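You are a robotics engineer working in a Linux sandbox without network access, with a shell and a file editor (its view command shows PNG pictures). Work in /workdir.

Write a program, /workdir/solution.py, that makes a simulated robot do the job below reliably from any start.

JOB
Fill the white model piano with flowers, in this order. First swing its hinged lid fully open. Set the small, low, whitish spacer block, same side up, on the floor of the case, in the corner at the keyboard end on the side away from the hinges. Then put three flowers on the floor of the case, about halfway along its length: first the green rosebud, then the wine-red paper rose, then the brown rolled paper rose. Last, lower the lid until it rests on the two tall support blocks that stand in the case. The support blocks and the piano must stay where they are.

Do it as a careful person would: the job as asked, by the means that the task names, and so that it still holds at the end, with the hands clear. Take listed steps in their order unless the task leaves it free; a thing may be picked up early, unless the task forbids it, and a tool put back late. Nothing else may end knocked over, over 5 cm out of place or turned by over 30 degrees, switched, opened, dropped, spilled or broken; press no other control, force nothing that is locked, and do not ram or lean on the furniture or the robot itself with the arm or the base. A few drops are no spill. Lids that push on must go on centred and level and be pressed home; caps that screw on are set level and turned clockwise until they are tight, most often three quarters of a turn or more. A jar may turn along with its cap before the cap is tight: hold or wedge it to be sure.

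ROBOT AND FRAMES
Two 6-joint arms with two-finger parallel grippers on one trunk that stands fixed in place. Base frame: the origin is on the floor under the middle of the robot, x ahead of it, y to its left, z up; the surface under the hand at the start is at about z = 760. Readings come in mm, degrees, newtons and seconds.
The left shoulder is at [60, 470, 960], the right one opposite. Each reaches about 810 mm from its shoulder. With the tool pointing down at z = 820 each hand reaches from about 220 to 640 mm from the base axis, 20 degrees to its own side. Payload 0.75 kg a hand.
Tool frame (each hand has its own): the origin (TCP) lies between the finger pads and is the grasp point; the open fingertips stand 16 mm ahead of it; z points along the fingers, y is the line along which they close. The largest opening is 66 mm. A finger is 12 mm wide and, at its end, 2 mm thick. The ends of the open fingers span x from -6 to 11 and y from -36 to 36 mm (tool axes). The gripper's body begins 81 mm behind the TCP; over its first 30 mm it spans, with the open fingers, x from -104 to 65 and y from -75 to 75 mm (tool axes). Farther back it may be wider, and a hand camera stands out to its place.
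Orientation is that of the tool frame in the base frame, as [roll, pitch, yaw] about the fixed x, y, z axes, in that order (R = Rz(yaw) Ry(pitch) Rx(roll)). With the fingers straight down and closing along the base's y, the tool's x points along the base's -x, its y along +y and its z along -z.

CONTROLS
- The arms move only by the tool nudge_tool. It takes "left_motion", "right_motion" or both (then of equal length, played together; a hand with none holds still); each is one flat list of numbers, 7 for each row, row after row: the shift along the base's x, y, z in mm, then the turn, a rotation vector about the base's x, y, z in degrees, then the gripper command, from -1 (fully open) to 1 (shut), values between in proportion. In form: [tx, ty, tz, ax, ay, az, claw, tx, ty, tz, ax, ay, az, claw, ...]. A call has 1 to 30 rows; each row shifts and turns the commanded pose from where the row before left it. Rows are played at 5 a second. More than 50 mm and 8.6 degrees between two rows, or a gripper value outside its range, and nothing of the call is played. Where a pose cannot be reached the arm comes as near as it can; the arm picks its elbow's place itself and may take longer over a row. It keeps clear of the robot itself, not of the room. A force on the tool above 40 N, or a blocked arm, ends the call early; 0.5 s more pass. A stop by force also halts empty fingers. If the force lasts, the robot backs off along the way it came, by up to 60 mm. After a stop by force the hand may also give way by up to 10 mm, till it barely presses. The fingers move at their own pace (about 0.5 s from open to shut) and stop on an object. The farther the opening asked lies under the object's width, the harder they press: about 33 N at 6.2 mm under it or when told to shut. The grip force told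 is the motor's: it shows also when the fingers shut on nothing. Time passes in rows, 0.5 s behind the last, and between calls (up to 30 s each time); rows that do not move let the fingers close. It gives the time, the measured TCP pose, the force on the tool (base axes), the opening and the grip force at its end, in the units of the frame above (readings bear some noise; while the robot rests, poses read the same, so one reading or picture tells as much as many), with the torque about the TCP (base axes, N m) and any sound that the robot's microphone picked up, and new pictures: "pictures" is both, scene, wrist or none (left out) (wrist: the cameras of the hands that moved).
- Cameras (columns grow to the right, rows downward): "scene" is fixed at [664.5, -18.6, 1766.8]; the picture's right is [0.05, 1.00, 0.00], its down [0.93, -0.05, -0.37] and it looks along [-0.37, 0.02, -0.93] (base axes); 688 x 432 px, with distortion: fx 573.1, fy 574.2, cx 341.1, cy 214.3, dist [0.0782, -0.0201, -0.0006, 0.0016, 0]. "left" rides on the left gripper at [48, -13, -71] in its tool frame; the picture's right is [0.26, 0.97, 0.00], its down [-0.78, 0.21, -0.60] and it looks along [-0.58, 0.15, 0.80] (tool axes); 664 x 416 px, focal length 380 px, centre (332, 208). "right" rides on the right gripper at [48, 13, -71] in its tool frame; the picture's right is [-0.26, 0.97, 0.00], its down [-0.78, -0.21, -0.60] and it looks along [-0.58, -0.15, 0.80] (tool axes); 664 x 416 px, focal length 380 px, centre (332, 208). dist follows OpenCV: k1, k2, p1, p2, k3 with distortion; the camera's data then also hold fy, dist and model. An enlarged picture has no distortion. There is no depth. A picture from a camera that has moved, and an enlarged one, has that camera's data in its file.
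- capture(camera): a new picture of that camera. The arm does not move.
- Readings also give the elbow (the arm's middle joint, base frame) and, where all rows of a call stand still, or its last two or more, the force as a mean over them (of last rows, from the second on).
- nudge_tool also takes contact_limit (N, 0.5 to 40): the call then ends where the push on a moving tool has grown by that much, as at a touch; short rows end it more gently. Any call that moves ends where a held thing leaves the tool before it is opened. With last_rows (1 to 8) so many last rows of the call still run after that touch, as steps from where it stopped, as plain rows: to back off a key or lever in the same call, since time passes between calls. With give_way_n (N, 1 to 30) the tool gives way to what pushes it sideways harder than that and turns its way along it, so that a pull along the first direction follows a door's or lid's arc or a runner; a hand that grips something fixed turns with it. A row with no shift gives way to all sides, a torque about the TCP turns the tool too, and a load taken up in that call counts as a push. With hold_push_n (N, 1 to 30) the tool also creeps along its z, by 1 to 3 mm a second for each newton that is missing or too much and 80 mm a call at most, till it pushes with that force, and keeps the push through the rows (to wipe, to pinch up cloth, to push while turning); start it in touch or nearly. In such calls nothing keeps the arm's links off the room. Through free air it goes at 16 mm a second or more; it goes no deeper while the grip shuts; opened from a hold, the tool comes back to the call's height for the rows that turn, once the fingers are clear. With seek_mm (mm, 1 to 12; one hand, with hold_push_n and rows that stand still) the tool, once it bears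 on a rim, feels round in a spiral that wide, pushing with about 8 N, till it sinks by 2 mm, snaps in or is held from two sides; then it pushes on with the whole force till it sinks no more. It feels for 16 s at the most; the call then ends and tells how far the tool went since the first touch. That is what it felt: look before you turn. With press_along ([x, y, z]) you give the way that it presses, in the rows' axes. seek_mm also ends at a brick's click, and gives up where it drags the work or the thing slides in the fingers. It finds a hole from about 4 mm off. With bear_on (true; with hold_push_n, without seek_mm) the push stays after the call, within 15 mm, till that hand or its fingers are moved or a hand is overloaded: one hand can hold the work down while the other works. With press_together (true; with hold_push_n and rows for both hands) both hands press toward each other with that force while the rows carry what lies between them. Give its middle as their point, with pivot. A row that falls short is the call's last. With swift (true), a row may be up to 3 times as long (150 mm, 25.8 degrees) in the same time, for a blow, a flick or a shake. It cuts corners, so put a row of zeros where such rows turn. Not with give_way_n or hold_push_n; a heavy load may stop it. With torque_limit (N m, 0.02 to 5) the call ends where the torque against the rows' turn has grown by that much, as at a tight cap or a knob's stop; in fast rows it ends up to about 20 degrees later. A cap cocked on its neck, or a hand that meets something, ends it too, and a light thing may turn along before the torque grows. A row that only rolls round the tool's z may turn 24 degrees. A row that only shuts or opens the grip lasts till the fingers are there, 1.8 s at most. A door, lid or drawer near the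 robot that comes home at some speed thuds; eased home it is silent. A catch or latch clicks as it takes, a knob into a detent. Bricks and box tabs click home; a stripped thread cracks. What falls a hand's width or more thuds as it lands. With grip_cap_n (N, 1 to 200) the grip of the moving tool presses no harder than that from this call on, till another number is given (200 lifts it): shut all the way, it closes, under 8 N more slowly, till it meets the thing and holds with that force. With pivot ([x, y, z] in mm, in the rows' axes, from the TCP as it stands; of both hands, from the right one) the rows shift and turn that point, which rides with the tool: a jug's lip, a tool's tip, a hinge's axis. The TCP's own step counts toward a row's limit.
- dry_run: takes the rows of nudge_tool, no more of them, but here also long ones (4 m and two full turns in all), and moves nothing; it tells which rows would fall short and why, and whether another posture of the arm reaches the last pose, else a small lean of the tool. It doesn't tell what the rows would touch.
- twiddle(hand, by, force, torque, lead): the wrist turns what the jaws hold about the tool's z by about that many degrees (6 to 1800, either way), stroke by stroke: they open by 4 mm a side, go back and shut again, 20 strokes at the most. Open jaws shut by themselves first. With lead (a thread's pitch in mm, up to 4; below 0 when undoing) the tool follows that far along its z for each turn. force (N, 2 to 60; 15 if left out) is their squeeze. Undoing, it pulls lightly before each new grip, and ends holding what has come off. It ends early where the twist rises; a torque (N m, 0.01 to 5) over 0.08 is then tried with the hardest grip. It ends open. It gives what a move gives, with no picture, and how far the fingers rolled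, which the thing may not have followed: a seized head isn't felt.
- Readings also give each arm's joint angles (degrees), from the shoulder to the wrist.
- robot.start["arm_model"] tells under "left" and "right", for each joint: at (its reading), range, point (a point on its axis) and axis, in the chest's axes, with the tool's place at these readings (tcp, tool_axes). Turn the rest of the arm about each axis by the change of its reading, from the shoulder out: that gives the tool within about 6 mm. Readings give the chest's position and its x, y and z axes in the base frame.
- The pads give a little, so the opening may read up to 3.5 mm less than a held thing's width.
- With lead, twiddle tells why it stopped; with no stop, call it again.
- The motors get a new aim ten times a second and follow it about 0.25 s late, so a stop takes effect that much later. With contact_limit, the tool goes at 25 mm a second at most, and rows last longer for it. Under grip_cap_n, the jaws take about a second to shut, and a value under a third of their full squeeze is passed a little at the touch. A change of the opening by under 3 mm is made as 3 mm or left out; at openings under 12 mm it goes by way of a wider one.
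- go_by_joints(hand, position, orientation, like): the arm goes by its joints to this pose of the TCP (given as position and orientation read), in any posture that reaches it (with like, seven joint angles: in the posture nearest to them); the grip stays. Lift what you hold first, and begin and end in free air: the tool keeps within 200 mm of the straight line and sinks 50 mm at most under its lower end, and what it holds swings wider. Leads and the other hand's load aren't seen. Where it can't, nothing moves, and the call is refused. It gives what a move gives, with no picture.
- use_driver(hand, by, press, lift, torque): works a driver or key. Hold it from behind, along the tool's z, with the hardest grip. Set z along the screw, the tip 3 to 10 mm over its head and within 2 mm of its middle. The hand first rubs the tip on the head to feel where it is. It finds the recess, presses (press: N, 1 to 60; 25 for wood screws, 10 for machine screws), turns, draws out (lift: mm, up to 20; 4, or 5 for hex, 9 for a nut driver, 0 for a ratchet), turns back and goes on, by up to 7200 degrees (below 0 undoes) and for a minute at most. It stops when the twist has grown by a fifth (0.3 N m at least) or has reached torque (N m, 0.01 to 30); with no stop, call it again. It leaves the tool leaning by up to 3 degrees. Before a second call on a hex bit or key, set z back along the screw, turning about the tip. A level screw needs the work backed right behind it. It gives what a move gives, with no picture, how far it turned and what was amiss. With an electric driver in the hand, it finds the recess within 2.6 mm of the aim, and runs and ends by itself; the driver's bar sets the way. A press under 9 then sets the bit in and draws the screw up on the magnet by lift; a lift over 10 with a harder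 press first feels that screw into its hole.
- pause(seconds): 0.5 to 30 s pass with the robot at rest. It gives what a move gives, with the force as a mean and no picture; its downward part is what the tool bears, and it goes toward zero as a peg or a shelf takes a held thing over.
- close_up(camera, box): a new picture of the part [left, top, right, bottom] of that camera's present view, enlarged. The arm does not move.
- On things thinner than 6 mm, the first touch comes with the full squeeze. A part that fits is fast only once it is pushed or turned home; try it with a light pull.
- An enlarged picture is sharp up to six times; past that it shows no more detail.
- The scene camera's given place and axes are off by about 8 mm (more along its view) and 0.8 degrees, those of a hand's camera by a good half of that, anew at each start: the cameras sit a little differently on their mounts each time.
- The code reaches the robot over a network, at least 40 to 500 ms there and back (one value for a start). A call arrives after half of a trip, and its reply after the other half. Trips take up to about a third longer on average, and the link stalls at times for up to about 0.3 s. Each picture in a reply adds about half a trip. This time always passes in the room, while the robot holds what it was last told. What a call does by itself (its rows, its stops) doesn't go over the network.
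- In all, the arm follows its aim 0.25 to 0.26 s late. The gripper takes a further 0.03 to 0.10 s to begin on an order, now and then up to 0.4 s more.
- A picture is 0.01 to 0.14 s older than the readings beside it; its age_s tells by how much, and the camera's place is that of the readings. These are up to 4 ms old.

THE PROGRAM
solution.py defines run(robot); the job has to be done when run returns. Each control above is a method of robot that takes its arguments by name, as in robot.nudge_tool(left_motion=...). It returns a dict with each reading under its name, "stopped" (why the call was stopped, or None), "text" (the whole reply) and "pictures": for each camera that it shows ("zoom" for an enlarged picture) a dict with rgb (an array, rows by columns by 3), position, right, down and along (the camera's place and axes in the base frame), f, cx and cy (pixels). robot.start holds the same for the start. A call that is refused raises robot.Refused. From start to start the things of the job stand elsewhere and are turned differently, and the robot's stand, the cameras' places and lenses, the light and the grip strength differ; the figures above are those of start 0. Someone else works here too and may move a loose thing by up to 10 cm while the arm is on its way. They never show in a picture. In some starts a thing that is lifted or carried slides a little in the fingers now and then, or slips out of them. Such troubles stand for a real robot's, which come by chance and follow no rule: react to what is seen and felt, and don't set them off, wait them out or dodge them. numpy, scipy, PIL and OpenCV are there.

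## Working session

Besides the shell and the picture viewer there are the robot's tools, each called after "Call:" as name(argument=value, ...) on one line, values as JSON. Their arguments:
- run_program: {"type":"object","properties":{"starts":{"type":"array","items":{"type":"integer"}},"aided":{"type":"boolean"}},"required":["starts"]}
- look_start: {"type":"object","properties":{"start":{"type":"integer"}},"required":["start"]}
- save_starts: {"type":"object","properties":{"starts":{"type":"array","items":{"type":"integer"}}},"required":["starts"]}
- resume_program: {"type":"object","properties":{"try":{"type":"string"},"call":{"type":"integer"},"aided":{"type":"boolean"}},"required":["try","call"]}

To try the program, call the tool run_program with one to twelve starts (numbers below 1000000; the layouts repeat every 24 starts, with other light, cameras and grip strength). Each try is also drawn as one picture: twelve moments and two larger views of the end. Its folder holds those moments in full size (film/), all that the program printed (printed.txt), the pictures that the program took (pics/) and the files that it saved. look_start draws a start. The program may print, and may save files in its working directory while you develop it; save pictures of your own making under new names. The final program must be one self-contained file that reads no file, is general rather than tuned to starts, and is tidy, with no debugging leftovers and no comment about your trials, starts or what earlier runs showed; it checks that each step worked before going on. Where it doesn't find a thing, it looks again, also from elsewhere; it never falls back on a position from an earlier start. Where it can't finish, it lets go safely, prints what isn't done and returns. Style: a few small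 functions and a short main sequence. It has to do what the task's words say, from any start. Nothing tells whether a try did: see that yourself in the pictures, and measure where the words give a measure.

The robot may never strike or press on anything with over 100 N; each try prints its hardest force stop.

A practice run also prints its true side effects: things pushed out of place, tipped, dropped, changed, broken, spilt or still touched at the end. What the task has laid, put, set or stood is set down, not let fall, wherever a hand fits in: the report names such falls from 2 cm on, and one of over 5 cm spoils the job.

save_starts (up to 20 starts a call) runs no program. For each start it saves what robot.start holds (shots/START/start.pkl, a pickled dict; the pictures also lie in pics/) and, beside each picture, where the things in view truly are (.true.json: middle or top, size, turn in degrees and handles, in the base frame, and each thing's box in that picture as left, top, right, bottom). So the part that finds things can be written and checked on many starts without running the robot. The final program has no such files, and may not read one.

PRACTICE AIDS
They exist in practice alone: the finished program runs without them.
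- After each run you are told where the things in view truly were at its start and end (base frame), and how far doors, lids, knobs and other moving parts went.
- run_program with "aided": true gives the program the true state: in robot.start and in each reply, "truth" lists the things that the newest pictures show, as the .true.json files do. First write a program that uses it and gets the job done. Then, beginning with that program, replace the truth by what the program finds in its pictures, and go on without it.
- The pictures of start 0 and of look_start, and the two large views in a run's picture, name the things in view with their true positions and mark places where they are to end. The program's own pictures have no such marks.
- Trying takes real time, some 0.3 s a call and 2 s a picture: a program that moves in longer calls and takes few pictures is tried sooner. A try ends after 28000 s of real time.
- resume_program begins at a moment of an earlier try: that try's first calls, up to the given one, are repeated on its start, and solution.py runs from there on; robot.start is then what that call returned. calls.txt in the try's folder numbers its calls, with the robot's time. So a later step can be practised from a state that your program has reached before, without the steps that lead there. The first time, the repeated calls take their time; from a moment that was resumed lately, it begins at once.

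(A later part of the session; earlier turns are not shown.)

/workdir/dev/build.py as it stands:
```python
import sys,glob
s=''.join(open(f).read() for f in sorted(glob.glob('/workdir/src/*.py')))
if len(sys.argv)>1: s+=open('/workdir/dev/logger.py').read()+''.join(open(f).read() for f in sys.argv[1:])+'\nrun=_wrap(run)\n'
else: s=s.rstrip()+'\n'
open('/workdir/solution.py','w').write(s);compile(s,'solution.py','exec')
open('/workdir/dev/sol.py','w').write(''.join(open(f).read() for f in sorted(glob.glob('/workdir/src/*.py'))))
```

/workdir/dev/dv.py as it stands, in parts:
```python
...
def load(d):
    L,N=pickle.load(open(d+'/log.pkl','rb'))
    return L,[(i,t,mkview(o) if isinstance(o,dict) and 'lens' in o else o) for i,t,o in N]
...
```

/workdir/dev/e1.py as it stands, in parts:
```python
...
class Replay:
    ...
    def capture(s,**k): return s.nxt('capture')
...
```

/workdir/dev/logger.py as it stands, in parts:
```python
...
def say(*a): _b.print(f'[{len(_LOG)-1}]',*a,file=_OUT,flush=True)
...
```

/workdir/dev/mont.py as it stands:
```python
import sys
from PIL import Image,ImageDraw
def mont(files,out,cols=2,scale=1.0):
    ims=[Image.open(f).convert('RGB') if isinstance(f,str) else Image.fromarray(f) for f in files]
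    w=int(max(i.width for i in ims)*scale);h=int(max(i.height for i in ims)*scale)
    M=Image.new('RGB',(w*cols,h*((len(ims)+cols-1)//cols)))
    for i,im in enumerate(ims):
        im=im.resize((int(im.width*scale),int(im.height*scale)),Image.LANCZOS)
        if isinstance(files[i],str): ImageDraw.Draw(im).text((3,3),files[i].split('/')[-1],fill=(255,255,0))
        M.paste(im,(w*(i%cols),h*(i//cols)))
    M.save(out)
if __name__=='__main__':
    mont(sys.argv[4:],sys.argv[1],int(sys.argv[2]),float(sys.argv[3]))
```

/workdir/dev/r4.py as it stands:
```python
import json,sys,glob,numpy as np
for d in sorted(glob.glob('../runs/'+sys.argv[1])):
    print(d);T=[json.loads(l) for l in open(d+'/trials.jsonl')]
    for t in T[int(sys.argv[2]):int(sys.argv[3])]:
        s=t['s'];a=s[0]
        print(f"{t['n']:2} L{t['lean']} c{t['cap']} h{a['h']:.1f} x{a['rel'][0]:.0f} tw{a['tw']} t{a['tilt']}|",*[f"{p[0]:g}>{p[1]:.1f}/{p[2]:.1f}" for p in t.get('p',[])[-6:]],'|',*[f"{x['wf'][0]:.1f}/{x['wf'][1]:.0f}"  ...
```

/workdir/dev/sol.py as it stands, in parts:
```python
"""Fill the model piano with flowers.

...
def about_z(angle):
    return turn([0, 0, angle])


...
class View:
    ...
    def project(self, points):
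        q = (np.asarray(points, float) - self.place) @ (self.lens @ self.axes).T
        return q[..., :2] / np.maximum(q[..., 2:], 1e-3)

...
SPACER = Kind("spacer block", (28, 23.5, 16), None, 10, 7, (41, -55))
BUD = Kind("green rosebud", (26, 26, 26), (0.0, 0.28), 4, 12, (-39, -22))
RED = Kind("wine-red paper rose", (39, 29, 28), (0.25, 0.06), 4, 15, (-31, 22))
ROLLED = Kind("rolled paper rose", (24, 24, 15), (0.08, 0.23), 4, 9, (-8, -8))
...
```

```bash
cd /workdir/dev && python3 - <<'E'
import pickle,numpy as np
L,_=pickle.load(open('../runs/031_start29/log.pkl','rb'))
for i,(n,k,r) in enumerate(L):
    if i>=28 and n=='nudge_tool':
        m=np.reshape(k['right_motion'],(-1,7));t=[t for t in r.get('truth') or [] if 'wine' in t['name']]
        print(i,len(m),round((1-m[-1,6])*33,1),k.get('grip_cap_n'),'t',r['time'],'w',r['right_width'],'f',r['right_grasp_force'],'z',r['right_position'][2],r['right_ft_force'],(r['stopped'] or '')[:110],t and (t[0]['centre'],t[0]['tilt']))
print(t)
E
```

```text
28 1 66.0 None t 42.0 w 66.1 f 0.1 z 968.6 [3.1, 1.6, 0.3]  ([441.0, -124.0, 774.0], 0)
29 11 66.0 None t 46.3 w 66.1 f 0.1 z 930.4 [2.2, 1.9, -0.5]  ([441.0, -124.0, 774.0], 0)
30 1 66.0 None t 47.4 w 66.1 f 0.0 z 930.4 [3.1, 1.8, 0.5]  ([441.0, -124.0, 774.0], 0)
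31 11 48.0 None t 51.5 w 47.9 f 0.0 z 817.5 [0.3, 0.6, -1.4]  ([441.0, -124.0, 774.0], 0)
32 1 48.0 None t 52.6 w 47.9 f 0.1 z 817.5 [0.9, 1.4, -1.4]  ([441.0, -124.0, 774.0], 0)
33 6 48.0 None t 55.7 w 47.9 f 0.2 z 806.1 [0.1, 0.7, 1.1]  ([441.0, -124.0, 774.0], 0)
34 9 48.0 None t 58.4 w 47.9 f 0.0 z 781.5 [3.2, 3.2, -0.5]  ([441.0, -124.0, 774.0], 0)
35 1 21.5 4 t 60.0 w 35.0 f 0.2 z 782.1 [1.0, 0.1, -0.4]  ([441.0, -124.0, 774.0], 0)
36 1 21.5 None t 61.1 w 24.5 f 2.0 z 782.3 [-2.7, -4.5, -0.2]  ([442.0, -124.0, 774.0], 0)
37 1 21.5 None t 62.7 w 21.7 f 0.5 z 782.5 [-3.9, -4.0, -0.8]  ([444.0, -123.0, 774.0], 0)
38 1 21.5 None t 63.8 w 21.7 f 0.1 z 782.7 [-3.2, -4.3, -0.3]  ([444.0, -123.0, 774.0], 0)
39 1 21.5 None t 64.9 w 21.7 f 0.9 z 782.8 [-3.9, -3.1, -0.6]  ([444.0, -122.0, 774.0], 0)
40 1 21.5 None t 65.9 w 21.7 f 0.1 z 782.9 [-1.2, -0.4, -0.8]  ([444.0, -122.0, 774.0], 0)
41 6 21.5 None t 68.0 w 21.7 f 0.1 z 791.7 [3.1, 4.3, -2.1]  ([444.0, -123.0, 783.0], 0)
42 2 48.0 4 t 69.5 w 47.6 f 0.2 z 791.9 [2.8, 3.3, -3.3]  ([444.0, -123.0, 774.0], 0)
43 8 48.0 None t 72.0 w 47.6 f 0.1 z 826.5 [4.8, 4.6, -1.6]  ([444.0, -123.0, 774.0], 0)
44 7 48.0 None t 74.3 w 47.6 f 0.1 z 823.2 [2.0, 1.4, -1.2]  ([444.0, -123.0, 774.0], 0)
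45 1 48.0 None t 75.4 w 47.6 f 0.0 z 823.2 [1.5, 1.7, -1.8]  ([444.0, -123.0, 774.0], 0)
46 7 48.0 None t 78.7 w 47.6 f 0.0 z 807.2 [-4.1, -3.5, -1.1]  ([444.0, -123.0, 774.0], 0)
47 9 48.0 None t 81.6 w 47.6 f 0.0 z 782.0 [-1.7, -1.6, -0.9]  ([444.0, -123.0, 774.0], 0)
48 5 48.0 None t 83.4 w 47.6 f 0.1 z 782.4 [-2.4, -1.3, -0.2]  ([444.0, -123.0, 774.0], 0)
49 1 21.5 4 t 85.6 w 24.1 f 3.7 z 782.6 [-3.5, -4.3, 0.5]  ([444.0, -121.0, 774.0], 0)
50 1 21.5 None t 86.4 w 21.7 f 0.2 z 784.8 [1.9, 2.2, 0.2] stopped in row 1 (right hand): the held thing left the tool; the commanded pose is now the measured one ([461.0, -116.0, 774.0], 0)
51 2 48.0 4 t 87.9 w 47.6 f 0.1 z 784.9 [1.4, 0.5, 1.5]  ([461.0, -115.0, 774.0], 0)
52 8 48.0 None t 90.4 w 47.6 f 0.1 z 814.9 [0.5, 0.0, -2.0]  ([461.0, -115.0, 774.0], 0)
[{'name': 'wine-red paper rose', 'centre': [461.0, -115.0, 774.0], 'size': [29.0, 39.0, 28.0], 'yaw': 79.0, 'tilt': 0, 'foot_top_z': [760.0, 788.0]}]
```

```bash
cd /workdir && ls runs/031_start37/pics | grep right | grep png | wc -l; ls runs/031_start37; cat dev/v1.py; cat dev/dv.py; tail -5 runs/031_start29/calls.txt | cut -c1-200
```

```text
23
calls.txt
film
film.png
log.pkl
out.txt
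pics
printed.txt
solution.py
trials.jsonl
from dv import *
L,N=load(glob.glob('../runs/'+sys.argv[1]+'*')[0])
V={i:v for i,t,v in N if t in('wrist','zoom')}
ims=[]
for i in map(int,sys.argv[4:]):
    im=V[i].rgb.copy();cv2.putText(im,str(i),(5,25),0,.9,(255,255,0),2);ims.append(im)
mont(ims,'../view/a.png',int(sys.argv[2]),float(sys.argv[3]))
import sys,pickle,json,time,glob
from sol import *
from mont import mont
np.set_printoptions(suppress=True,linewidth=200,precision=1)
def mkview(d):
    v=View.__new__(View);v.__dict__.update(d);return v
def load(d):
    L,N=pickle.load(open(d+'/log.pkl','rb'))
    return L,[(i,t,mkview(o) if isinstance(o,dict) and 'lens' in o else o) for i,t,o in N]
def grid(im,x0,y0,px,step=20):
    im=im.copy()
    for x in range(int(np.ceil(x0/step))*step,int(x0+im.shape[1]*px),step):
        k=int((x-x0)/px);im[::5,k]=(0,255,255);cv2.putText(im,str(x),(k+1,10),0,.35,(255,255,0))
    for y in range(int(np.ceil(y0/step))*step,int(y0+im.shape[0]*px),step):
        k=int((y-y0)/px);im[k,::5]=(0,255,255);cv2.putText(im,str(y),(1,k-1),0,.35,(255,255,0))
    return im
48 83.4 s nudge_tool
49 85.6 s nudge_tool
50 86.4 s nudge_tool
51 87.9 s nudge_tool
52 90.4 s nudge_tool
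```

```bash
cd /workdir/dev && python3 - <<'E'
from dv import *
ims=[]
for run in ('031_start37',):
    L,N=load('../runs/'+run)
    p=[t for t in L[0][2]['truth'] if t['name']=='model piano'][0]
    for i,t,v in N:
        if t=='wrist' and i>30:
            r=[t for t in L[i][2]['truth'] if 'wine' in t['name']]
            if not r: continue
            c=(np.array(r[0]['centre'])-[*p['centre'][:2],760])@about_z(np.radians(p['yaw']))
            x,y=v.project(c).astype(int)
            im=cv2.getRectSubPix(v.rgb,(150,150),(float(x),float(y)))
            im=cv2.resize((255*(im/255)**.6).astype(np.uint8),None,fx=1.6,fy=1.6,interpolation=cv2.INTER_CUBIC);cv2.putText(im,str(i),(5,20),0,.6,(255,255,0),1);ims.append(im)
mont(ims[:20],'../view/a.png',5,1)
E
```

```text
(no output)
```

View /workdir/view/a.png

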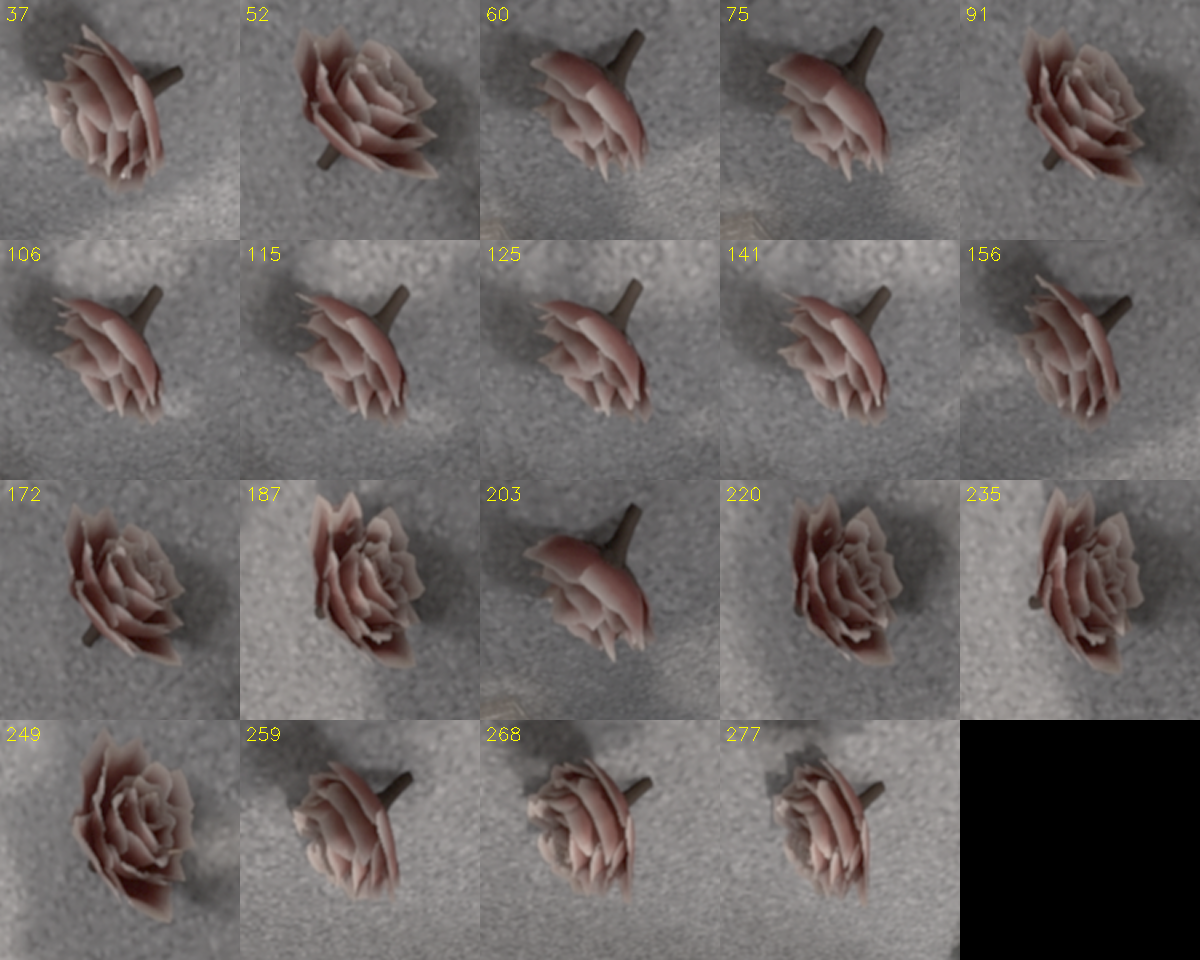

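```bash
cd /workdir
cat > dev/x12.py <<'E'

import json as _json
_N={SPACER:'low spacer block',BUD:'green rosebud',RED:'wine-red paper rose',ROLLED:'rolled paper rose'}
def truth(kind):
    p=[t for t in _LOG[0][2]['truth'] if t['name']=='model piano'][0]
    for l in _LOG[::-1]:
        for t in l[2].get('truth') or []:
            if t['name']==_N[kind]: return (np.array(t['centre'])-[*p['centre'][:2],760])@about_z(np.radians(p['yaw'])),t['yaw']+135+90,t['tilt']
def run(robot):
    F=open('trials.jsonl','w')
    r=robot.dry_run(right_motion=[0]*7);say('dry',list(r.keys()),r['text'])
    poll=(lambda:robot._r.dry_run(right_motion=[0]*7)) if 'right_width' in r else (lambda:robot._r.capture(camera='left'))
    sg=[1]
    def order(w,cap,dur):
        sg[0]*=-1
        t0=poll()['time']
        r=robot.nudge_tool(right_motion=[0]*5+[.1*sg[0],1-w/33],**(dict(grip_cap_n=cap) if cap else {}));P=[]
        while True:
            P.append((round(r['time']-t0,1),r['right_width'],r['right_grasp_force']))
            if r['time']-t0>dur or len(P)>60: break
            r=poll()
        _b.print(w,cap,*[f'{t}>{w}/{f}' for t,w,f in P],file=F,flush=True)
    order(0,1,5);order(48,1,0);order(48,1,0)
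    for w in (33,30,27,24,21): order(w,1,0 if w>27 else 2.5)
E
python3 dev/build.py dev/x12.py; grep -n "" runs/031_start37/out.txt | sed -n '/\[3[6-9]\]\|\[4[0-2]\]/p' | cut -c1-150
```

```text
16:[36]   move right 4 to [158.6 -11.5  46.1] err [0.5 1.5 0.7] q [ 40.  21. 112.  10.  38. -31.] F [-0.8, -1.6, -2.2] w 48.2
17:[37]   look right True cam surprise [-0.2 -0.4  0.1] tip [158.9 -10.7  47. ] moved [-0.1 -0.6  0.1] res [ 0.1  0.1 -0.1]
18:[38]   move right 2 to [154.4 -13.   29.7] err [-0.2 -0.3  0.1] q [ 40.  24. 112.  10.  35. -31.] F [-6.0, -3.6, -3.1] w 48.2
19:[39]   move right 5 to [147.9 -15.4   3.6] err [ 0.5  0.4 -0.6] q [ 41.  28. 111.  12.  32. -33.] F [-1.9, -2.9, -2.4] w 48.2
```

```bash
cd /workdir/dev && python3 - <<'E'
import pickle,numpy as np
L,_=pickle.load(open('../runs/031_start37/log.pkl','rb'))
for i in range(38,44):
    n,k,r=L[i];m=np.reshape(k['right_motion'],(-1,7));print(i,len(m),round((1-m[-1,6])*33,1),r['right_position'],r['right_width'])
E
```

```text
38 6 48.0 [367.7, -182.2, 803.0] 48.2
39 9 48.0 [370.1, -176.4, 776.0] 48.2
40 1 21.5 [369.7, -176.6, 776.4] 35.3
41 1 21.5 [370.2, -176.2, 776.6] 26.9
42 1 21.5 [369.9, -176.4, 776.7] 21.6
43 1 21.5 [370.0, -176.2, 776.8] 22.3
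```

Call:
resume_program(try="031_start37", call=39)

```text
start 37: the program crashed; ended at 72 s after 2 calls; force stops 0; side effects: none; picture: runs/032_start37/film.png
truly, at the start (base frame, mm): piano lid middle [499.0, -68.0, 873.0], turned to 11.9 degrees (shut 12.0, open 96.0); low spacer block middle [434.0, -204.0, 768.0], turned -72.0 degrees; piano case front corner top [415.0, -68.0, 835.0], turned -135.0 degrees; green rosebud middle [330.0, -89.0, 773.0], turned 175.0 degrees; piano case top [513.0, -57.0, 835.0], turned -135.0 degrees; wine-red paper rose middle [380.0, -134.0, 774.0], turned 150.0 degrees; rolled paper rose middle [484.0, 109.0, 768.0], turned -99.0 degrees; tall support block middle [530.0, -124.0, 853.0], turned -135.0 degrees; model piano middle [488.0, -78.0, 808.0], turned -135.0 degrees
truly, at the end (base frame, mm): piano lid middle [499.0, -68.0, 873.0], turned to 11.9 degrees (shut 12.0, open 96.0); low spacer block middle [434.0, -204.0, 768.0], turned -72.0 degrees; green rosebud middle [330.0, -89.0, 773.0], turned 175.0 degrees; piano case top [513.0, -57.0, 835.0], turned -135.0 degrees; wine-red paper rose middle [371.0, -175.0, 774.0], turned 143.0 degrees; rolled paper rose middle [484.0, 109.0, 768.0], turned -99.0 degrees; model piano middle [488.0, -78.0, 808.0], turned -135.0 degrees; sanding block middle [530.0, -361.0, 775.0], turned -45.0 degrees; wooden craft stick middle [682.0, -110.0, 761.0], turned -49.0 degrees
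truly, parts that move: piano lid turns from 12 (shut) to 96 (open) degrees: 11.9 at the start, 11.9 to 11.9 on the way, 11.9 at the end
Traceback (most recent call last):
  File "solution.py", line 1286, in run
    try: fn(_Rec(robot))
         ~~^^^^^^^^^^^^^
  File "solution.py", line 1312, in run
    order(0,1,5);order(48,1,0);order(48,1,0)
    ~~~~~^^^^^^^
  File "solution.py", line 1305, in order
    t0=poll()['time']
       ~~~~~~^^^^^^^^
KeyError: 'time'
```

```bash
cd /workdir && head -3 runs/032_start37/out.txt | cut -c1-400; cd dev; python3 - <<'E'
import pickle,numpy as np
L,_=pickle.load(open('../runs/032_start37/log.pkl','rb'))
for n,k,r in L: print(n,list(r.keys()),r['text'][:200])
L,_=pickle.load(open('../runs/031_start37/log.pkl','rb'))
for n,k,r in L:
    if n=='capture': print(list(r.keys()),r['text'],{a:b for a,b in r['pictures']['scene'].items() if a!='rgb'});break
E
```

```text
[1] TEXT ['every row is in reach']
[1] dry ['stopped', 'text', 'every row is in reach', 'pictures'] every row is in reach
[1] Traceback (most recent call last):
start ['stopped', 'text', 'time', 'left_position', 'left_orientation', 'left_ft_force', 'left_torque', 'left_width', 'left_grasp_force', 'left_joint angles', 'left_elbow', 'right_position', 'right_orientation', 'right_ft_force', 'right_torque', 'right_width', 'right_grasp_force', 'right_joint angles', 'right_elbow', "right joints allow a turn about the tool's z of", 'chest position', 'chest axes', 'pictures', 'arm_model'] time: 71.8
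left_position: [363.0, 441.2, 1115.7]
left_orientation: [179.7, 0.2, -180.0]
left_ft_force: [-0.6, 0.1, -1.2]
left_torque: [-0.01, -0.03, 0.0]
left_width: 66.0
left_grasp_force: 0.0
left_jo
dry_run ['stopped', 'text', 'every row is in reach', 'pictures'] every row is in reach
['stopped', 'text', 'taken', 'truth', 'pictures'] taken {'position': array([ 654.5, -367.8, 2026.5]), 'right': array([0.7282, 0.6854, 0.    ]), 'down': array([ 0.6285, -0.6677, -0.399 ]), 'along': array([-0.2734,  0.2905, -0.917 ]), 'f': 573.1, 'cx': 341.1, 'cy': 214.3, 'fy': 574.2, 'dist': array([ 0.0782, -0.0201, -0.0006,  0.0016,  0.    ]), 'model': 'radial', 'age_s': 0.081}
```

```bash
cd /workdir && cat > dev/x12.py <<'E'

def run(robot):
    sg=[1]
    def order(w,cap,n):
        sg[0]*=-1
        r=robot.nudge_tool(right_motion=[0]*5+[.1*sg[0],1-w/33],**(dict(grip_cap_n=cap) if cap else {}))
        say('O',w,cap,r['time'],r['right_width'],r['right_grasp_force'])
        for i in range(n): robot.capture(camera='right')
        r=robot.pause(seconds=.5);say('P',r['time'],r['right_width'],r['right_grasp_force'])
    robot.capture(camera='right')
    order(0,1,29);order(48,1,0);order(48,1,1)
E
python3 dev/build.py dev/x12.py
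```

```text
(no output)
```

Call:
resume_program(try="031_start37", call=39)

```text
start 37: the program ran to its end; ended at 84 s after 37 calls; force stops 0; side effects: none; picture: runs/033_start37/film.png
truly, at the start (base frame, mm): piano lid middle [499.0, -68.0, 873.0], turned to 11.9 degrees (shut 12.0, open 96.0); low spacer block middle [434.0, -204.0, 768.0], turned -72.0 degrees; piano case front corner top [415.0, -68.0, 835.0], turned -135.0 degrees; green rosebud middle [330.0, -89.0, 773.0], turned 175.0 degrees; piano case top [513.0, -57.0, 835.0], turned -135.0 degrees; wine-red paper rose middle [380.0, -134.0, 774.0], turned 150.0 degrees; rolled paper rose middle [484.0, 109.0, 768.0], turned -99.0 degrees; tall support block middle [530.0, -124.0, 853.0], turned -135.0 degrees; model piano middle [488.0, -78.0, 808.0], turned -135.0 degrees
truly, at the end (base frame, mm): piano lid middle [499.0, -68.0, 873.0], turned to 11.9 degrees (shut 12.0, open 96.0); low spacer block middle [434.0, -204.0, 768.0], turned -72.0 degrees; green rosebud middle [330.0, -89.0, 773.0], turned 175.0 degrees; piano case top [513.0, -57.0, 835.0], turned -135.0 degrees; wine-red paper rose middle [371.0, -174.0, 774.0], turned 143.0 degrees; rolled paper rose middle [484.0, 109.0, 768.0], turned -99.0 degrees; model piano middle [488.0, -78.0, 808.0], turned -135.0 degrees; sanding block middle [530.0, -361.0, 775.0], turned -45.0 degrees; wooden craft stick middle [682.0, -110.0, 761.0], turned -49.0 degrees
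truly, parts that move: piano lid turns from 12 (shut) to 96 (open) degrees: 11.9 at the start, 11.9 to 11.9 on the way, 11.9 at the end
```

```bash
cd /workdir/dev && cat ../runs/033*/out.txt | cut -c1-150 | head; python3 - <<'E'
from dv import *
L,N=load(glob.glob('../runs/033*')[0])
ims=[]
for i,(n,k,r) in enumerate(L):
    if n=='capture':
        im=r['pictures']['right']['rgb'][90:290,200:470];im=(255*(im/255)**.6).astype(np.uint8);cv2.putText(im,str(i),(5,20),0,.6,(255,255,0),1);ims.append(im)
mont(ims[:1]+ims[3:21]+ims[-1:],'../view/a.png',5,1)
E
```

```text
[2] O 0 1 72.8 38.2 0.1
[32] P 79.6 26.4 0.6
[33] O 48 1 81.0 48.5 0.0
[34] P 82.1 48.5 0.1
[35] O 48 1 82.9 48.5 0.0
[37] P 84.2 48.5 0.0
[37] real 22 cpu 1
```

View /workdir/view/a.png

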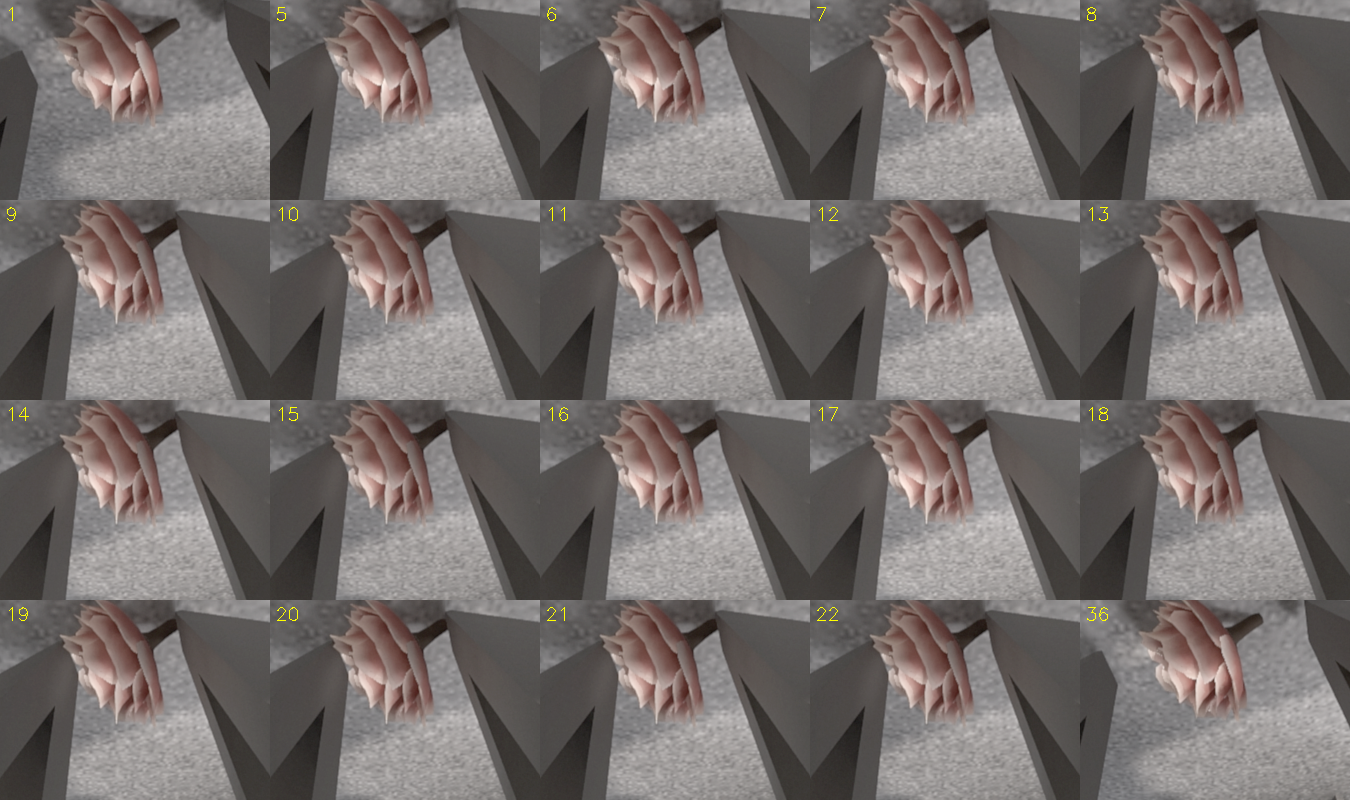

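```bash
cd /workdir
printf 'def run(robot):\n    robot.capture(camera="right")\n' > solution.py
```

```text
(no output)
```

Call:
resume_program(try="031_start29", call=49)

```text
start 29: the program ran to its end; ended at 86 s after 1 calls; force stops 0; side effects: rose wine broken; picture: runs/034_start29/film.png
truly, at the start (base frame, mm): piano lid middle [534.0, -33.0, 873.0], turned to 11.9 degrees (shut 12.0, open 96.0); low spacer block middle [485.0, -165.0, 768.0], turned 101.0 degrees; piano case front corner top [450.0, -32.0, 835.0], turned -135.0 degrees; green rosebud middle [368.0, -47.0, 773.0], turned 15.0 degrees; piano case top [549.0, -22.0, 835.0], turned -135.0 degrees; wine-red paper rose middle [441.0, -124.0, 774.0], turned 103.0 degrees; rolled paper rose middle [578.0, 168.0, 768.0], turned 41.0 degrees; tall support block middle [480.0, -3.0, 853.0], turned -135.0 degrees; tall support block middle [566.0, -88.0, 853.0], turned -135.0 degrees; model piano middle [523.0, -42.0, 808.0], turned -135.0 degrees
truly, at the end (base frame, mm): piano lid middle [534.0, -33.0, 873.0], turned to 11.9 degrees (shut 12.0, open 96.0); low spacer block middle [485.0, -165.0, 768.0], turned 101.0 degrees; green rosebud middle [368.0, -47.0, 773.0], turned 15.0 degrees; piano case top [549.0, -22.0, 835.0], turned -135.0 degrees; wine-red paper rose middle [461.0, -116.0, 774.0], turned 79.0 degrees; rolled paper rose middle [578.0, 168.0, 768.0], turned 41.0 degrees; model piano middle [523.0, -42.0, 808.0], turned -135.0 degrees; tall support block middle [480.0, -3.0, 853.0], turned -135.0 degrees; sanding block middle [566.0, -325.0, 775.0], turned -45.0 degrees; wooden craft stick middle [718.0, -74.0, 761.0], turned -49.0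 degrees; large wooden heart middle [777.0, -225.0, 761.0], turned -130.0 degrees; art brush middle [717.0, -372.0, 765.0], turned -45.0 degrees; art brush middle [737.0, -352.0, 765.0], turned -45.0 degrees; art brush middle [757.0, -332.0, 765.0], turned -45.0 degrees; sponge middle [682.0, -449.0, 776.0]; glass mixing mat middle [835.0, 39.0, 762.0], turned -135.0 degrees
truly, parts that move: piano lid turns from 12 (shut) to 96 (open) degrees: 11.9 at the start, 11.9 to 11.9 on the way, 11.9 at the end
```

Call:
resume_program(try="031_start29", call=48)

```text
start 29: the program ran to its end; ended at 84 s after 1 calls; force stops 0; side effects: rose wine broken; picture: runs/035_start29/film.png
truly, at the start (base frame, mm): piano lid middle [534.0, -33.0, 873.0], turned to 11.9 degrees (shut 12.0, open 96.0); low spacer block middle [485.0, -165.0, 768.0], turned 101.0 degrees; piano case front corner top [450.0, -32.0, 835.0], turned -135.0 degrees; green rosebud middle [368.0, -47.0, 773.0], turned 15.0 degrees; piano case top [549.0, -22.0, 835.0], turned -135.0 degrees; wine-red paper rose middle [441.0, -124.0, 774.0], turned 103.0 degrees; rolled paper rose middle [578.0, 168.0, 768.0], turned 41.0 degrees; tall support block middle [480.0, -3.0, 853.0], turned -135.0 degrees; tall support block middle [566.0, -88.0, 853.0], turned -135.0 degrees; model piano middle [523.0, -42.0, 808.0], turned -135.0 degrees
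truly, at the end (base frame, mm): piano lid middle [534.0, -33.0, 873.0], turned to 11.9 degrees (shut 12.0, open 96.0); low spacer block middle [485.0, -165.0, 768.0], turned 101.0 degrees; green rosebud middle [368.0, -47.0, 773.0], turned 15.0 degrees; piano case top [549.0, -22.0, 835.0], turned -135.0 degrees; wine-red paper rose middle [444.0, -123.0, 774.0], turned 98.0 degrees; rolled paper rose middle [578.0, 168.0, 768.0], turned 41.0 degrees; model piano middle [523.0, -42.0, 808.0], turned -135.0 degrees; tall support block middle [480.0, -3.0, 853.0], turned -135.0 degrees; sanding block middle [566.0, -325.0, 775.0], turned -45.0 degrees; wooden craft stick middle [718.0, -74.0, 761.0], turned -49.0 degrees; large wooden heart middle [777.0, -225.0, 761.0], turned -130.0 degrees; art brush middle [717.0, -372.0, 765.0], turned -45.0 degrees; art brush middle [737.0, -352.0, 765.0], turned -45.0 degrees; art brush middle [757.0, -332.0, 765.0], turned -45.0 degrees; sponge middle [682.0, -449.0, 776.0]; glass mixing mat middle [835.0, 39.0, 762.0], turned -135.0 degrees
truly, parts that move: piano lid turns from 12 (shut) to 96 (open) degrees: 11.9 at the start, 11.9 to 11.9 on the way, 11.9 at the end
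```

```bash
cd /workdir/dev && cat > v2.py <<'E'
from dv import *
ims=[]
for run in sys.argv[1:]:
    L,N=load('../runs/'+run)
    p=[t for t in L[0][2]['truth'] if t['name']=='model piano'][0]
    for i,t,v in N:
        if t=='wrist' and i>30:
            r=[t for t in L[i][2]['truth'] if 'wine' in t['name']]
            if not r: continue
            c=(np.array(r[0]['centre'])-[*p['centre'][:2],760])@about_z(np.radians(p['yaw']))
            x,y=v.project(c).astype(int)
            im=cv2.getRectSubPix(v.rgb,(140,140),(float(x),float(y)))
            im=cv2.resize((255*(im/255)**.6).astype(np.uint8),None,fx=1.5,fy=1.5,interpolation=cv2.INTER_CUBIC);cv2.putText(im,str(i),(5,20),0,.6,(255,255,0),1);ims.append(im)
            print(i,r[0]['size'],end='; ')
mont(ims[:24],'../view/a.png',6,1)
E
python3 v2.py 031_start29 030_start29 | cut -c1-300; echo; python3 r4.py 030_start29 0 20 | cut -c1-120
```

```text
32 [29.0, 39.0, 28.0]; 45 [29.0, 39.0, 28.0]; 40 [29.0, 39.0, 28.0]; 55 [29.0, 39.0, 28.0]; 70 [29.0, 39.0, 28.0]; 86 [29.0, 39.0, 28.0]; 102 [29.0, 39.0, 28.0]; 117 [29.0, 39.0, 28.0]; 135 [29.0, 39.0, 28.0]; 151 [29.0, 39.0, 28.0]; 168 [29.0, 39.0, 28.0]; 183 [29.0, 39.0, 28.0]; 200 [29.0, 39.0, 2

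../runs/030_start29
 1 L30 c1 h4.0 x2 tw13 t0| 1.6>35.3/0.1 2.7>19.9/0.0 | 47.9/0 |x2 LOST
 2 L0 c1 h4.4 x-1 tw-7 t0| 1.6>31.8/0.0 3.3>23.1/4.7 4.9>18.5/2.1 6>18.2/3.7 7>18.2/3.6 8.1>18.2/3.4 | 18.2/3 18.2/3 |x-
 3 L-25 c1 h5.6 x-3 tw-15 t1| 1.6>33.2/0.0 2.7>21.7/2.1 3.8>21.3/0.6 4.9>21.3/0.2 6>21.3/1.0 7.1>21.3/0.1 | 21.3/0 21.3/
 4 L-25 c1 h4.7 x3 tw-7 t1| 1.8>29.4/0.1 3.4>19.9/2.1 4.6>19.9/1.5 5.6>19.9/1.7 6.7>19.9/1.9 7.8>19.9/1.8 | 19.9/2 19.9/
 5 L30 c1 h3.6 x-0 tw-20 t1| 1.7>29.0/0.0 2.8>23.1/0.9 4.4>17.5/0.9 5.5>18.2/2.9 6.6>18.2/3.1 7.7>18.2/3.2 | 18.2/3 18.2
 6 L-25 c1 h7.3 x-0 tw3 t1| 1.1>38.1/0.0 2.2>23.4/1.2 3.8>17.1/5.1 5.4>15.0/4.0 7>15.0/3.6 8>15.0/3.3 | 15.0/3 15.4/3 |x
 7 L30 c1 h4.3 x-2 tw-5 t1| 1.1>38.1/0.0 2.2>23.4/0.0 3.3>20.6/0.9 4.4>20.6/0.9 5.4>20.6/0.9 6.5>20.6/0.5 | 20.6/0 20.6/
 8 L-25 c1 h6.5 x-0 tw20 t1| 1.1>37.4/0.1 2.3>21.3/6.2 3.4>19.9/1.1 4.5>19.9/1.0 5.6>19.9/0.4 6.6>19.9/0.9 | 19.9/1 19.9
 9 L30 c1 h5.7 x1 tw-4 t1| 1.3>34.6/0.0 2.4>21.3/4.8 3.5>19.9/1.3 4.5>19.9/0.4 5.6>19.9/1.3 6.7>19.9/0.9 | 19.9/1 19.9/0
10 L-25 c1 h6.0 x-2 tw5 t1| 1.2>36.0/0.1 2.3>22.0/2.9 3.9>18.5/0.2 5.5>16.4/2.8 6.6>16.4/2.9 7.7>16.4/3.0 | 16.4/3 16.4/
11 L-25 c1 h6.0 x-3 tw9 t1| 2.4>21.7/5.6 4.1>17.5/2.0 5.2>17.5/2.6 6.3>17.5/2.5 7.4>17.5/2.1 8.5>17.5/2.3 | 17.5/2 17.5/
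12 L30 c1 h4.5 x4 tw-18 t1| 1.6>31.5/0.1 2.7>19.9/0.8 3.8>19.9/0.6 4.9>19.9/0.7 6>19.9/0.6 7.1>19.9/0.5 | 19.9/0 19.9/1 
13 L30 c1 h5.9 x2 tw13 t1| 1.8>28.7/0.1 3.3>18.5/7.1 4.4>17.1/3.3 5.5>17.1/2.7 6.6>17.1/2.7 7.7>17.1/3.3 | 17.1/3 17.1/3
14 L30 c1 h6.5 x1 tw-10 t1| 1.6>32.2/0.1 2.6>20.6/1.6 4.3>18.5/7.7 5.9>17.5/2.4 7>17.5/2.3 8.1>17.5/2.4 | 17.5/2 17.5/2 
15 L-25 c1 h5.8 x1 tw-3 t1| 1.8>30.4/0.0 2.9>21.7/0.8 4.5>19.2/1.0 5.6>19.2/1.3 6.7>19.2/0.8 7.8>19.2/1.0 | 19.2/1 19.2/
16 L30 c1 h3.7 x-3 tw7 t1| 1.5>32.2/0.1 2.6>20.6/8.9 4.2>16.4/2.2 5.3>15.7/4.0 6.4>16.1/3.7 7.5>16.1/3.3 | 16.1/3 16.1/4
17 L30 c1 h6.7 x1 tw6 t1| 2>26.2/0.1 3.1>20.3/1.1 4.7>17.5/7.9 6.3>14.7/3.1 7.4>15.0/3.6 8.5>15.4/3.4 | 15.4/3 15.4/3 |x
18 L30 c1 h6.0 x-1 tw23 t1| 1.8>29.4/0.1 2.9>20.6/1.2 4.6>15.0/10.3 5.7>15.0/4.3 6.8>15.0/3.6 7.8>15.0/3.1 | 15.0/3 15.0
19 L30 c1 h6.4 x0 tw7 t1| 1.8>29.0/0.1 2.9>20.3/1.2 4.5>16.4/2.1 5.6>16.4/2.4 6.7>16.4/2.6 7.8>16.4/1.6 | 16.4/2 16.4/2 
```

View /workdir/view/a.png

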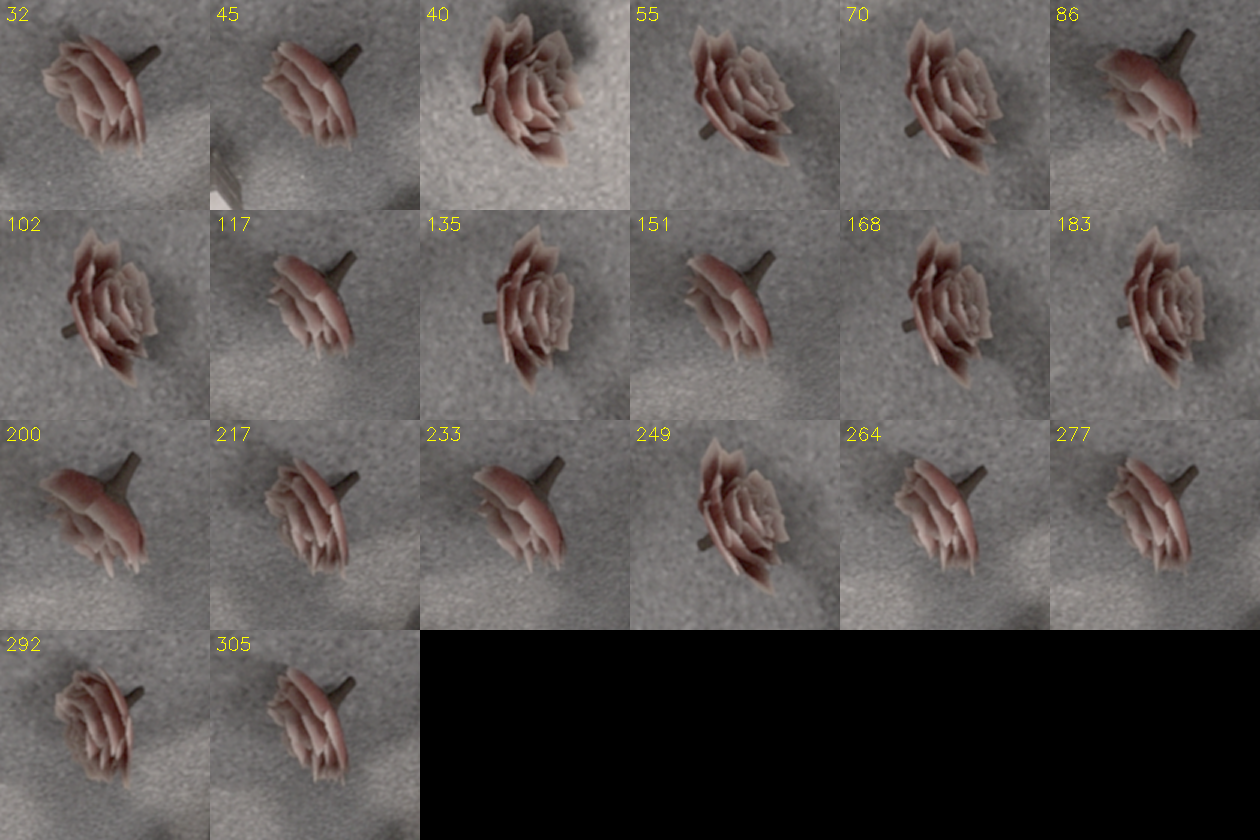

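```bash
cd /workdir/dev; cat r6.py; python3 r6.py '023*' | cut -c1-150; python3 r6.py '015*' | cut -c1-150;  python3 - <<'E'
import pickle,numpy as np,glob
for d in sorted(glob.glob('../runs/019*')+glob.glob('../runs/02[012]*')):
    try: L,_=pickle.load(open(d+'/log.pkl','rb'))
    except Exception as e: print(d,e);continue
    print(d[8:],*[f"c{k['grip_cap_n']}:{r['right_width']}/{r['right_grasp_force']}" for n,k,r in L if k.get('grip_cap_n',200)<200 and 'right_motion' in k and k['right_motion'][-1]>.9][:24])
E
```

```text
"""all grips in whole runs: width/force at the grip and in the next calls"""
from dv import *
for d in sorted(sum((glob.glob('../runs/'+a) for a in sys.argv[1:]),[])):
    L=pickle.load(open(d+'/log.pkl','rb'))[0];out=[]
    for i,(c,k,r) in enumerate(L):
        s='left' if 'left_motion' in k else 'right'
        if k.get('grip_cap_n',200)<200 and k[s+'_motion'][-1]==1:
            out.append(f"c{k['grip_cap_n']}:"+' '.join(f"{L[j][2].get(s+'_width')}/{L[j][2].get(s+'_grasp_force',0):.0f}" for j in(i,min(i+3,len(L)-1))))
    print(d[8:],' | '.join(out))
023_start24 c4:22.8/2 22.8/3 | c10:28.0/9 28.0/9 | c4:22.0/3 22.2/4 | c4:18.5/3 18.5/4 | c4:22.8/4 12.0/0 | c4:20.2/4 20.2/4
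023_start25 c4:23.2/2 23.2/3 | c10:27.8/8 27.8/8 | c4:21.8/2 21.8/2 | c4:21.4/3 21.4/2 | c4:22.1/4 22.1/5
023_start26 c4:23.0/3 23.0/3 | c10:23.0/8 23.0/8 | c4:22.9/2 22.9/2 | c4:21.1/3 21.1/3 | c4:23.2/4 23.2/4
023_start27 c4:21.7/4 21.7/4 | c10:22.9/9 22.9/9 | c4:21.4/2 21.4/3 | c4:20.5/2 20.1/2 | c4:22.3/5 22.3/5
023_start28 c4:23.7/5 23.7/5
023_start29 c4:23.1/3 23.1/3 | c10:22.8/9 22.8/8 | c4:21.3/3 21.3/3 | c4:17.8/3 17.8/3 | c4:23.4/5 23.4/6
023_start37 c4:22.8/3 22.8/3 | c10:27.8/9 27.8/9 | c4:17.8/5 17.8/4 | c4:15.6/9 17.0/3 | c4:21.8/4 21.6/4
023_start38 c4:22.0/6 22.0/6 | c10:28.0/8 28.0/8 | c4:20.2/4 20.2/3 | c4:18.8/4 18.2/3 | c4:23.8/3 23.8/4
023_start41 c4:21.8/4 21.8/3 | c10:27.9/9 27.9/9 | c4:21.1/2 21.1/3 | c4:10.5/0 None/0 | c4:16.7/2 12.2/0 | c4:0.0/2 None/0 | c4:18.4/2 11.9/0 | c4:19
023_start42 c4:23.3/4 23.3/4 | c10:23.0/9 23.0/8 | c4:19.4/3 19.6/3 | c4:19.9/1 12.1/0 | c4:21.8/2 12.1/0 | c4:17.9/3 18.9/2 | c4:23.0/6 23.0/6
023_start43 c4:24.0/2 24.0/3 | c10:22.9/9 22.9/10 | c4:24.0/2 24.0/3 | c4:21.1/2 20.5/3 | c4:21.6/5 21.6/5
023_start47 c4:23.4/3 23.4/3 | c10:22.8/9 22.8/8 | c4:21.0/2 21.0/3 | c4:19.6/4 19.2/3 | c4:22.8/5 22.8/5
015_start10 c5:22.9/3 22.9/3 | c12:22.9/9 22.9/10 | c5:21.5/3 21.5/3 | c5:19.6/3 19.6/3 | c5:22.9/4 22.9/5
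015_start12 c5:21.2/7 21.2/7 | c12:22.9/10 22.9/10 | c5:20.2/5 20.2/4 | c5:20.2/3 18.9/4 | c5:22.3/7 22.3/7
015_start15 c5:22.3/4 22.3/4 | c12:27.9/10 27.9/10 | c5:20.4/4 20.4/4 | c5:22.1/3 19.1/5 | c5:22.5/4 22.5/4
015_start16 c5:23.4/4 23.4/4 | c12:27.9/10 27.9/10 | c5:18.9/4 18.9/4 | c5:20.3/3 20.2/3 | c5:23.6/6 23.4/5
015_start22 c5:22.3/6 22.3/7 | c12:27.8/10 27.8/10 | c5:21.2/3 21.2/3 | c5:20.9/3 20.6/3 | c5:23.5/7 23.5/6
015_start4 
015_start5 c5:22.4/6 22.4/6 | c12:22.6/10 22.6/9 | c5:20.2/3 0.0/0 | c5:14.4/3 12.0/0 | c5:22.2/4 22.2/3 | c5:9.2/4 21.2/0 | c5:14.2/4 26.2/0 | c5:14.
015_start7 c5:22.1/6 22.1/6 | c12:22.7/11 22.7/10 | c5:19.8/4 19.8/3 | c5:19.0/4 18.6/3 | c5:22.4/6 22.4/5
015_start8 c5:22.6/7 22.6/6 | c12:22.9/10 22.9/10 | c5:18.9/5 18.9/6 | c5:18.6/3 12.1/0 | c5:17.7/3 17.7/3 | c5:22.9/4 22.9/3
015_start9 c5:22.0/5 22.0/4 | c12:22.9/10 22.9/10 | c5:24.6/3 24.4/3 | c5:22.0/4 21.3/3 | c5:22.7/5 22.7/5
019_start20 c2:25.1/1.5 c3:24.6/1.6 c4:24.8/4.0 c5:23.8/3.2 c6:24.3/3.5 c7:22.7/5.6 c8:21.9/7.3 c9:21.3/7.2 c10:20.2/8.0 c12:18.9/11.1 c2:24.3/0.9 c3:23.2/1.9 c4:22.4/2.2 c5:22.4/2.3 c6:21.9/4.5 c7:20.0/6.1 c8:18.9/6.6 c9:17.3/6.7 c10:15.7/7.7 c12:13.2/11.4
019_start9 c2:24.2/2.5 c3:24.4/2.4 c4:24.4/2.5 c5:24.0/2.9 c6:23.5/4.4 c7:23.1/4.2 c8:22.4/6.3 c9:22.2/6.5 c10:21.6/7.6 c12:19.8/9.6 c2:22.2/1.5 c3:22.0/1.9 c4:18.5/2.2 c5:18.3/2.9 c6:17.6/3.6 c7:17.6/6.1 c8:16.7/5.3 c9:14.5/6.1 c10:13.0/8.2 c12:11.0/9.1
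../runs/020_start9 [Errno 2] No such file or directory: '../runs/020_start9/log.pkl'
../runs/021_start9 [Errno 2] No such file or directory: '../runs/021_start9/log.pkl'
../runs/022_start9 [Errno 2] No such file or directory: '../runs/022_start9/log.pkl'
```

```bash
cd /workdir/dev
ls ../runs | grep "^02[4-9]" | tr '\n' ' '; d=$(ls -d ../runs/027* | head -1); sed -n '/^def run(robot):/,$p' $d/solution.py | tail -32 | grep -n "grip\|send\|opening" | cut -c1-220; python3 r4.py "$(basename $d)" 0 6 | cut -c1-170; d=$(ls -d ../runs/026* | head -1); grep -v "  move\|  look" $d/out.txt | cut -c1-260 | head -24
```

```text
024_start27 024_start37 024_start41 024_start42 025_start37 025_start41 025_start42 026_start37 027_start37 027_start41 027_start42 028_start37 029_start42 4:        a.opening=48;j.travel(a,drawn_back(pose,HOVER))
14:                r=robot.nudge_tool(right_motion=[0]*6+[1-2*(op+6)/66]+[0]*6+[1-2*op/66],grip_cap_n=4);a.read(r);a.opening=op;T['p'].append([op]+wf())
17:            if cap: a.opening=0;a.send(np.zeros((1,6)),grip_cap_n=cap)
18:            else: a.send(np.zeros((1,6)))
20:            for _ in range(2): a.send(np.zeros((1,6)));T['s'].append(state())
29:        a.grip(48,4);a.slide(raised(a.pose(),35))
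../runs/027_start37
 0 L30 c0 h8.8 x-0 tw13 t0| 27>25.9/0.0 26>26.6/0.1 25>25.0/0.8 24>24.2/1.4 23>23.3/7.9 | 23.3/8 |x1 LOST
 1 L-25 c0 h6.3 x0 tw4 t0| 27>25.9/0.1 26>25.0/0.3 25>24.5/1.6 24>22.8/3.3 | 22.1/1 24.5/1 |x0 
 2 L30 c0 h7.1 x-0 tw3 t0| 25>24.7/0.1 24>24.0/1.3 23>23.5/1.9 22>22.8/2.0 21>22.6/2.4 20>19.7/7.2 | 19.7/7 |x0 LOST
 3 L-25 c0 h6.0 x-4 tw5 t0| 27>25.9/0.0 26>25.2/0.1 25>25.2/0.1 24>23.5/1.3 23>23.5/3.5 | 23.5/4 |x-3 LOST
 4 L-25 c0 h6.1 x-2 tw5 t0| 24>23.5/0.6 23>22.8/0.4 22>21.4/1.7 21>20.6/1.2 20>20.4/1.1 19>19.4/7.3 | 19.4/7 |x-6 LOST
 5 L15 c0 h3.9 x-1 tw-21 t0| 27>27.8/0.0 26>25.9/0.7 25>25.2/0.8 24>23.8/0.7 23>22.8/1.6 22>21.6/3.1 | 21.6/1 21.6/1 |x-2 
[27] W 27.8
[28] TEXT ['every row is in reach']
[29] dict_keys(['stopped', 'text', 'every row is in reach', 'truth', 'pictures']) dict_keys(['stopped', 'text', 'taken', 'truth', 'pictures'])
[30] full 27.4 32.4
[776] real 819 cpu 19
```

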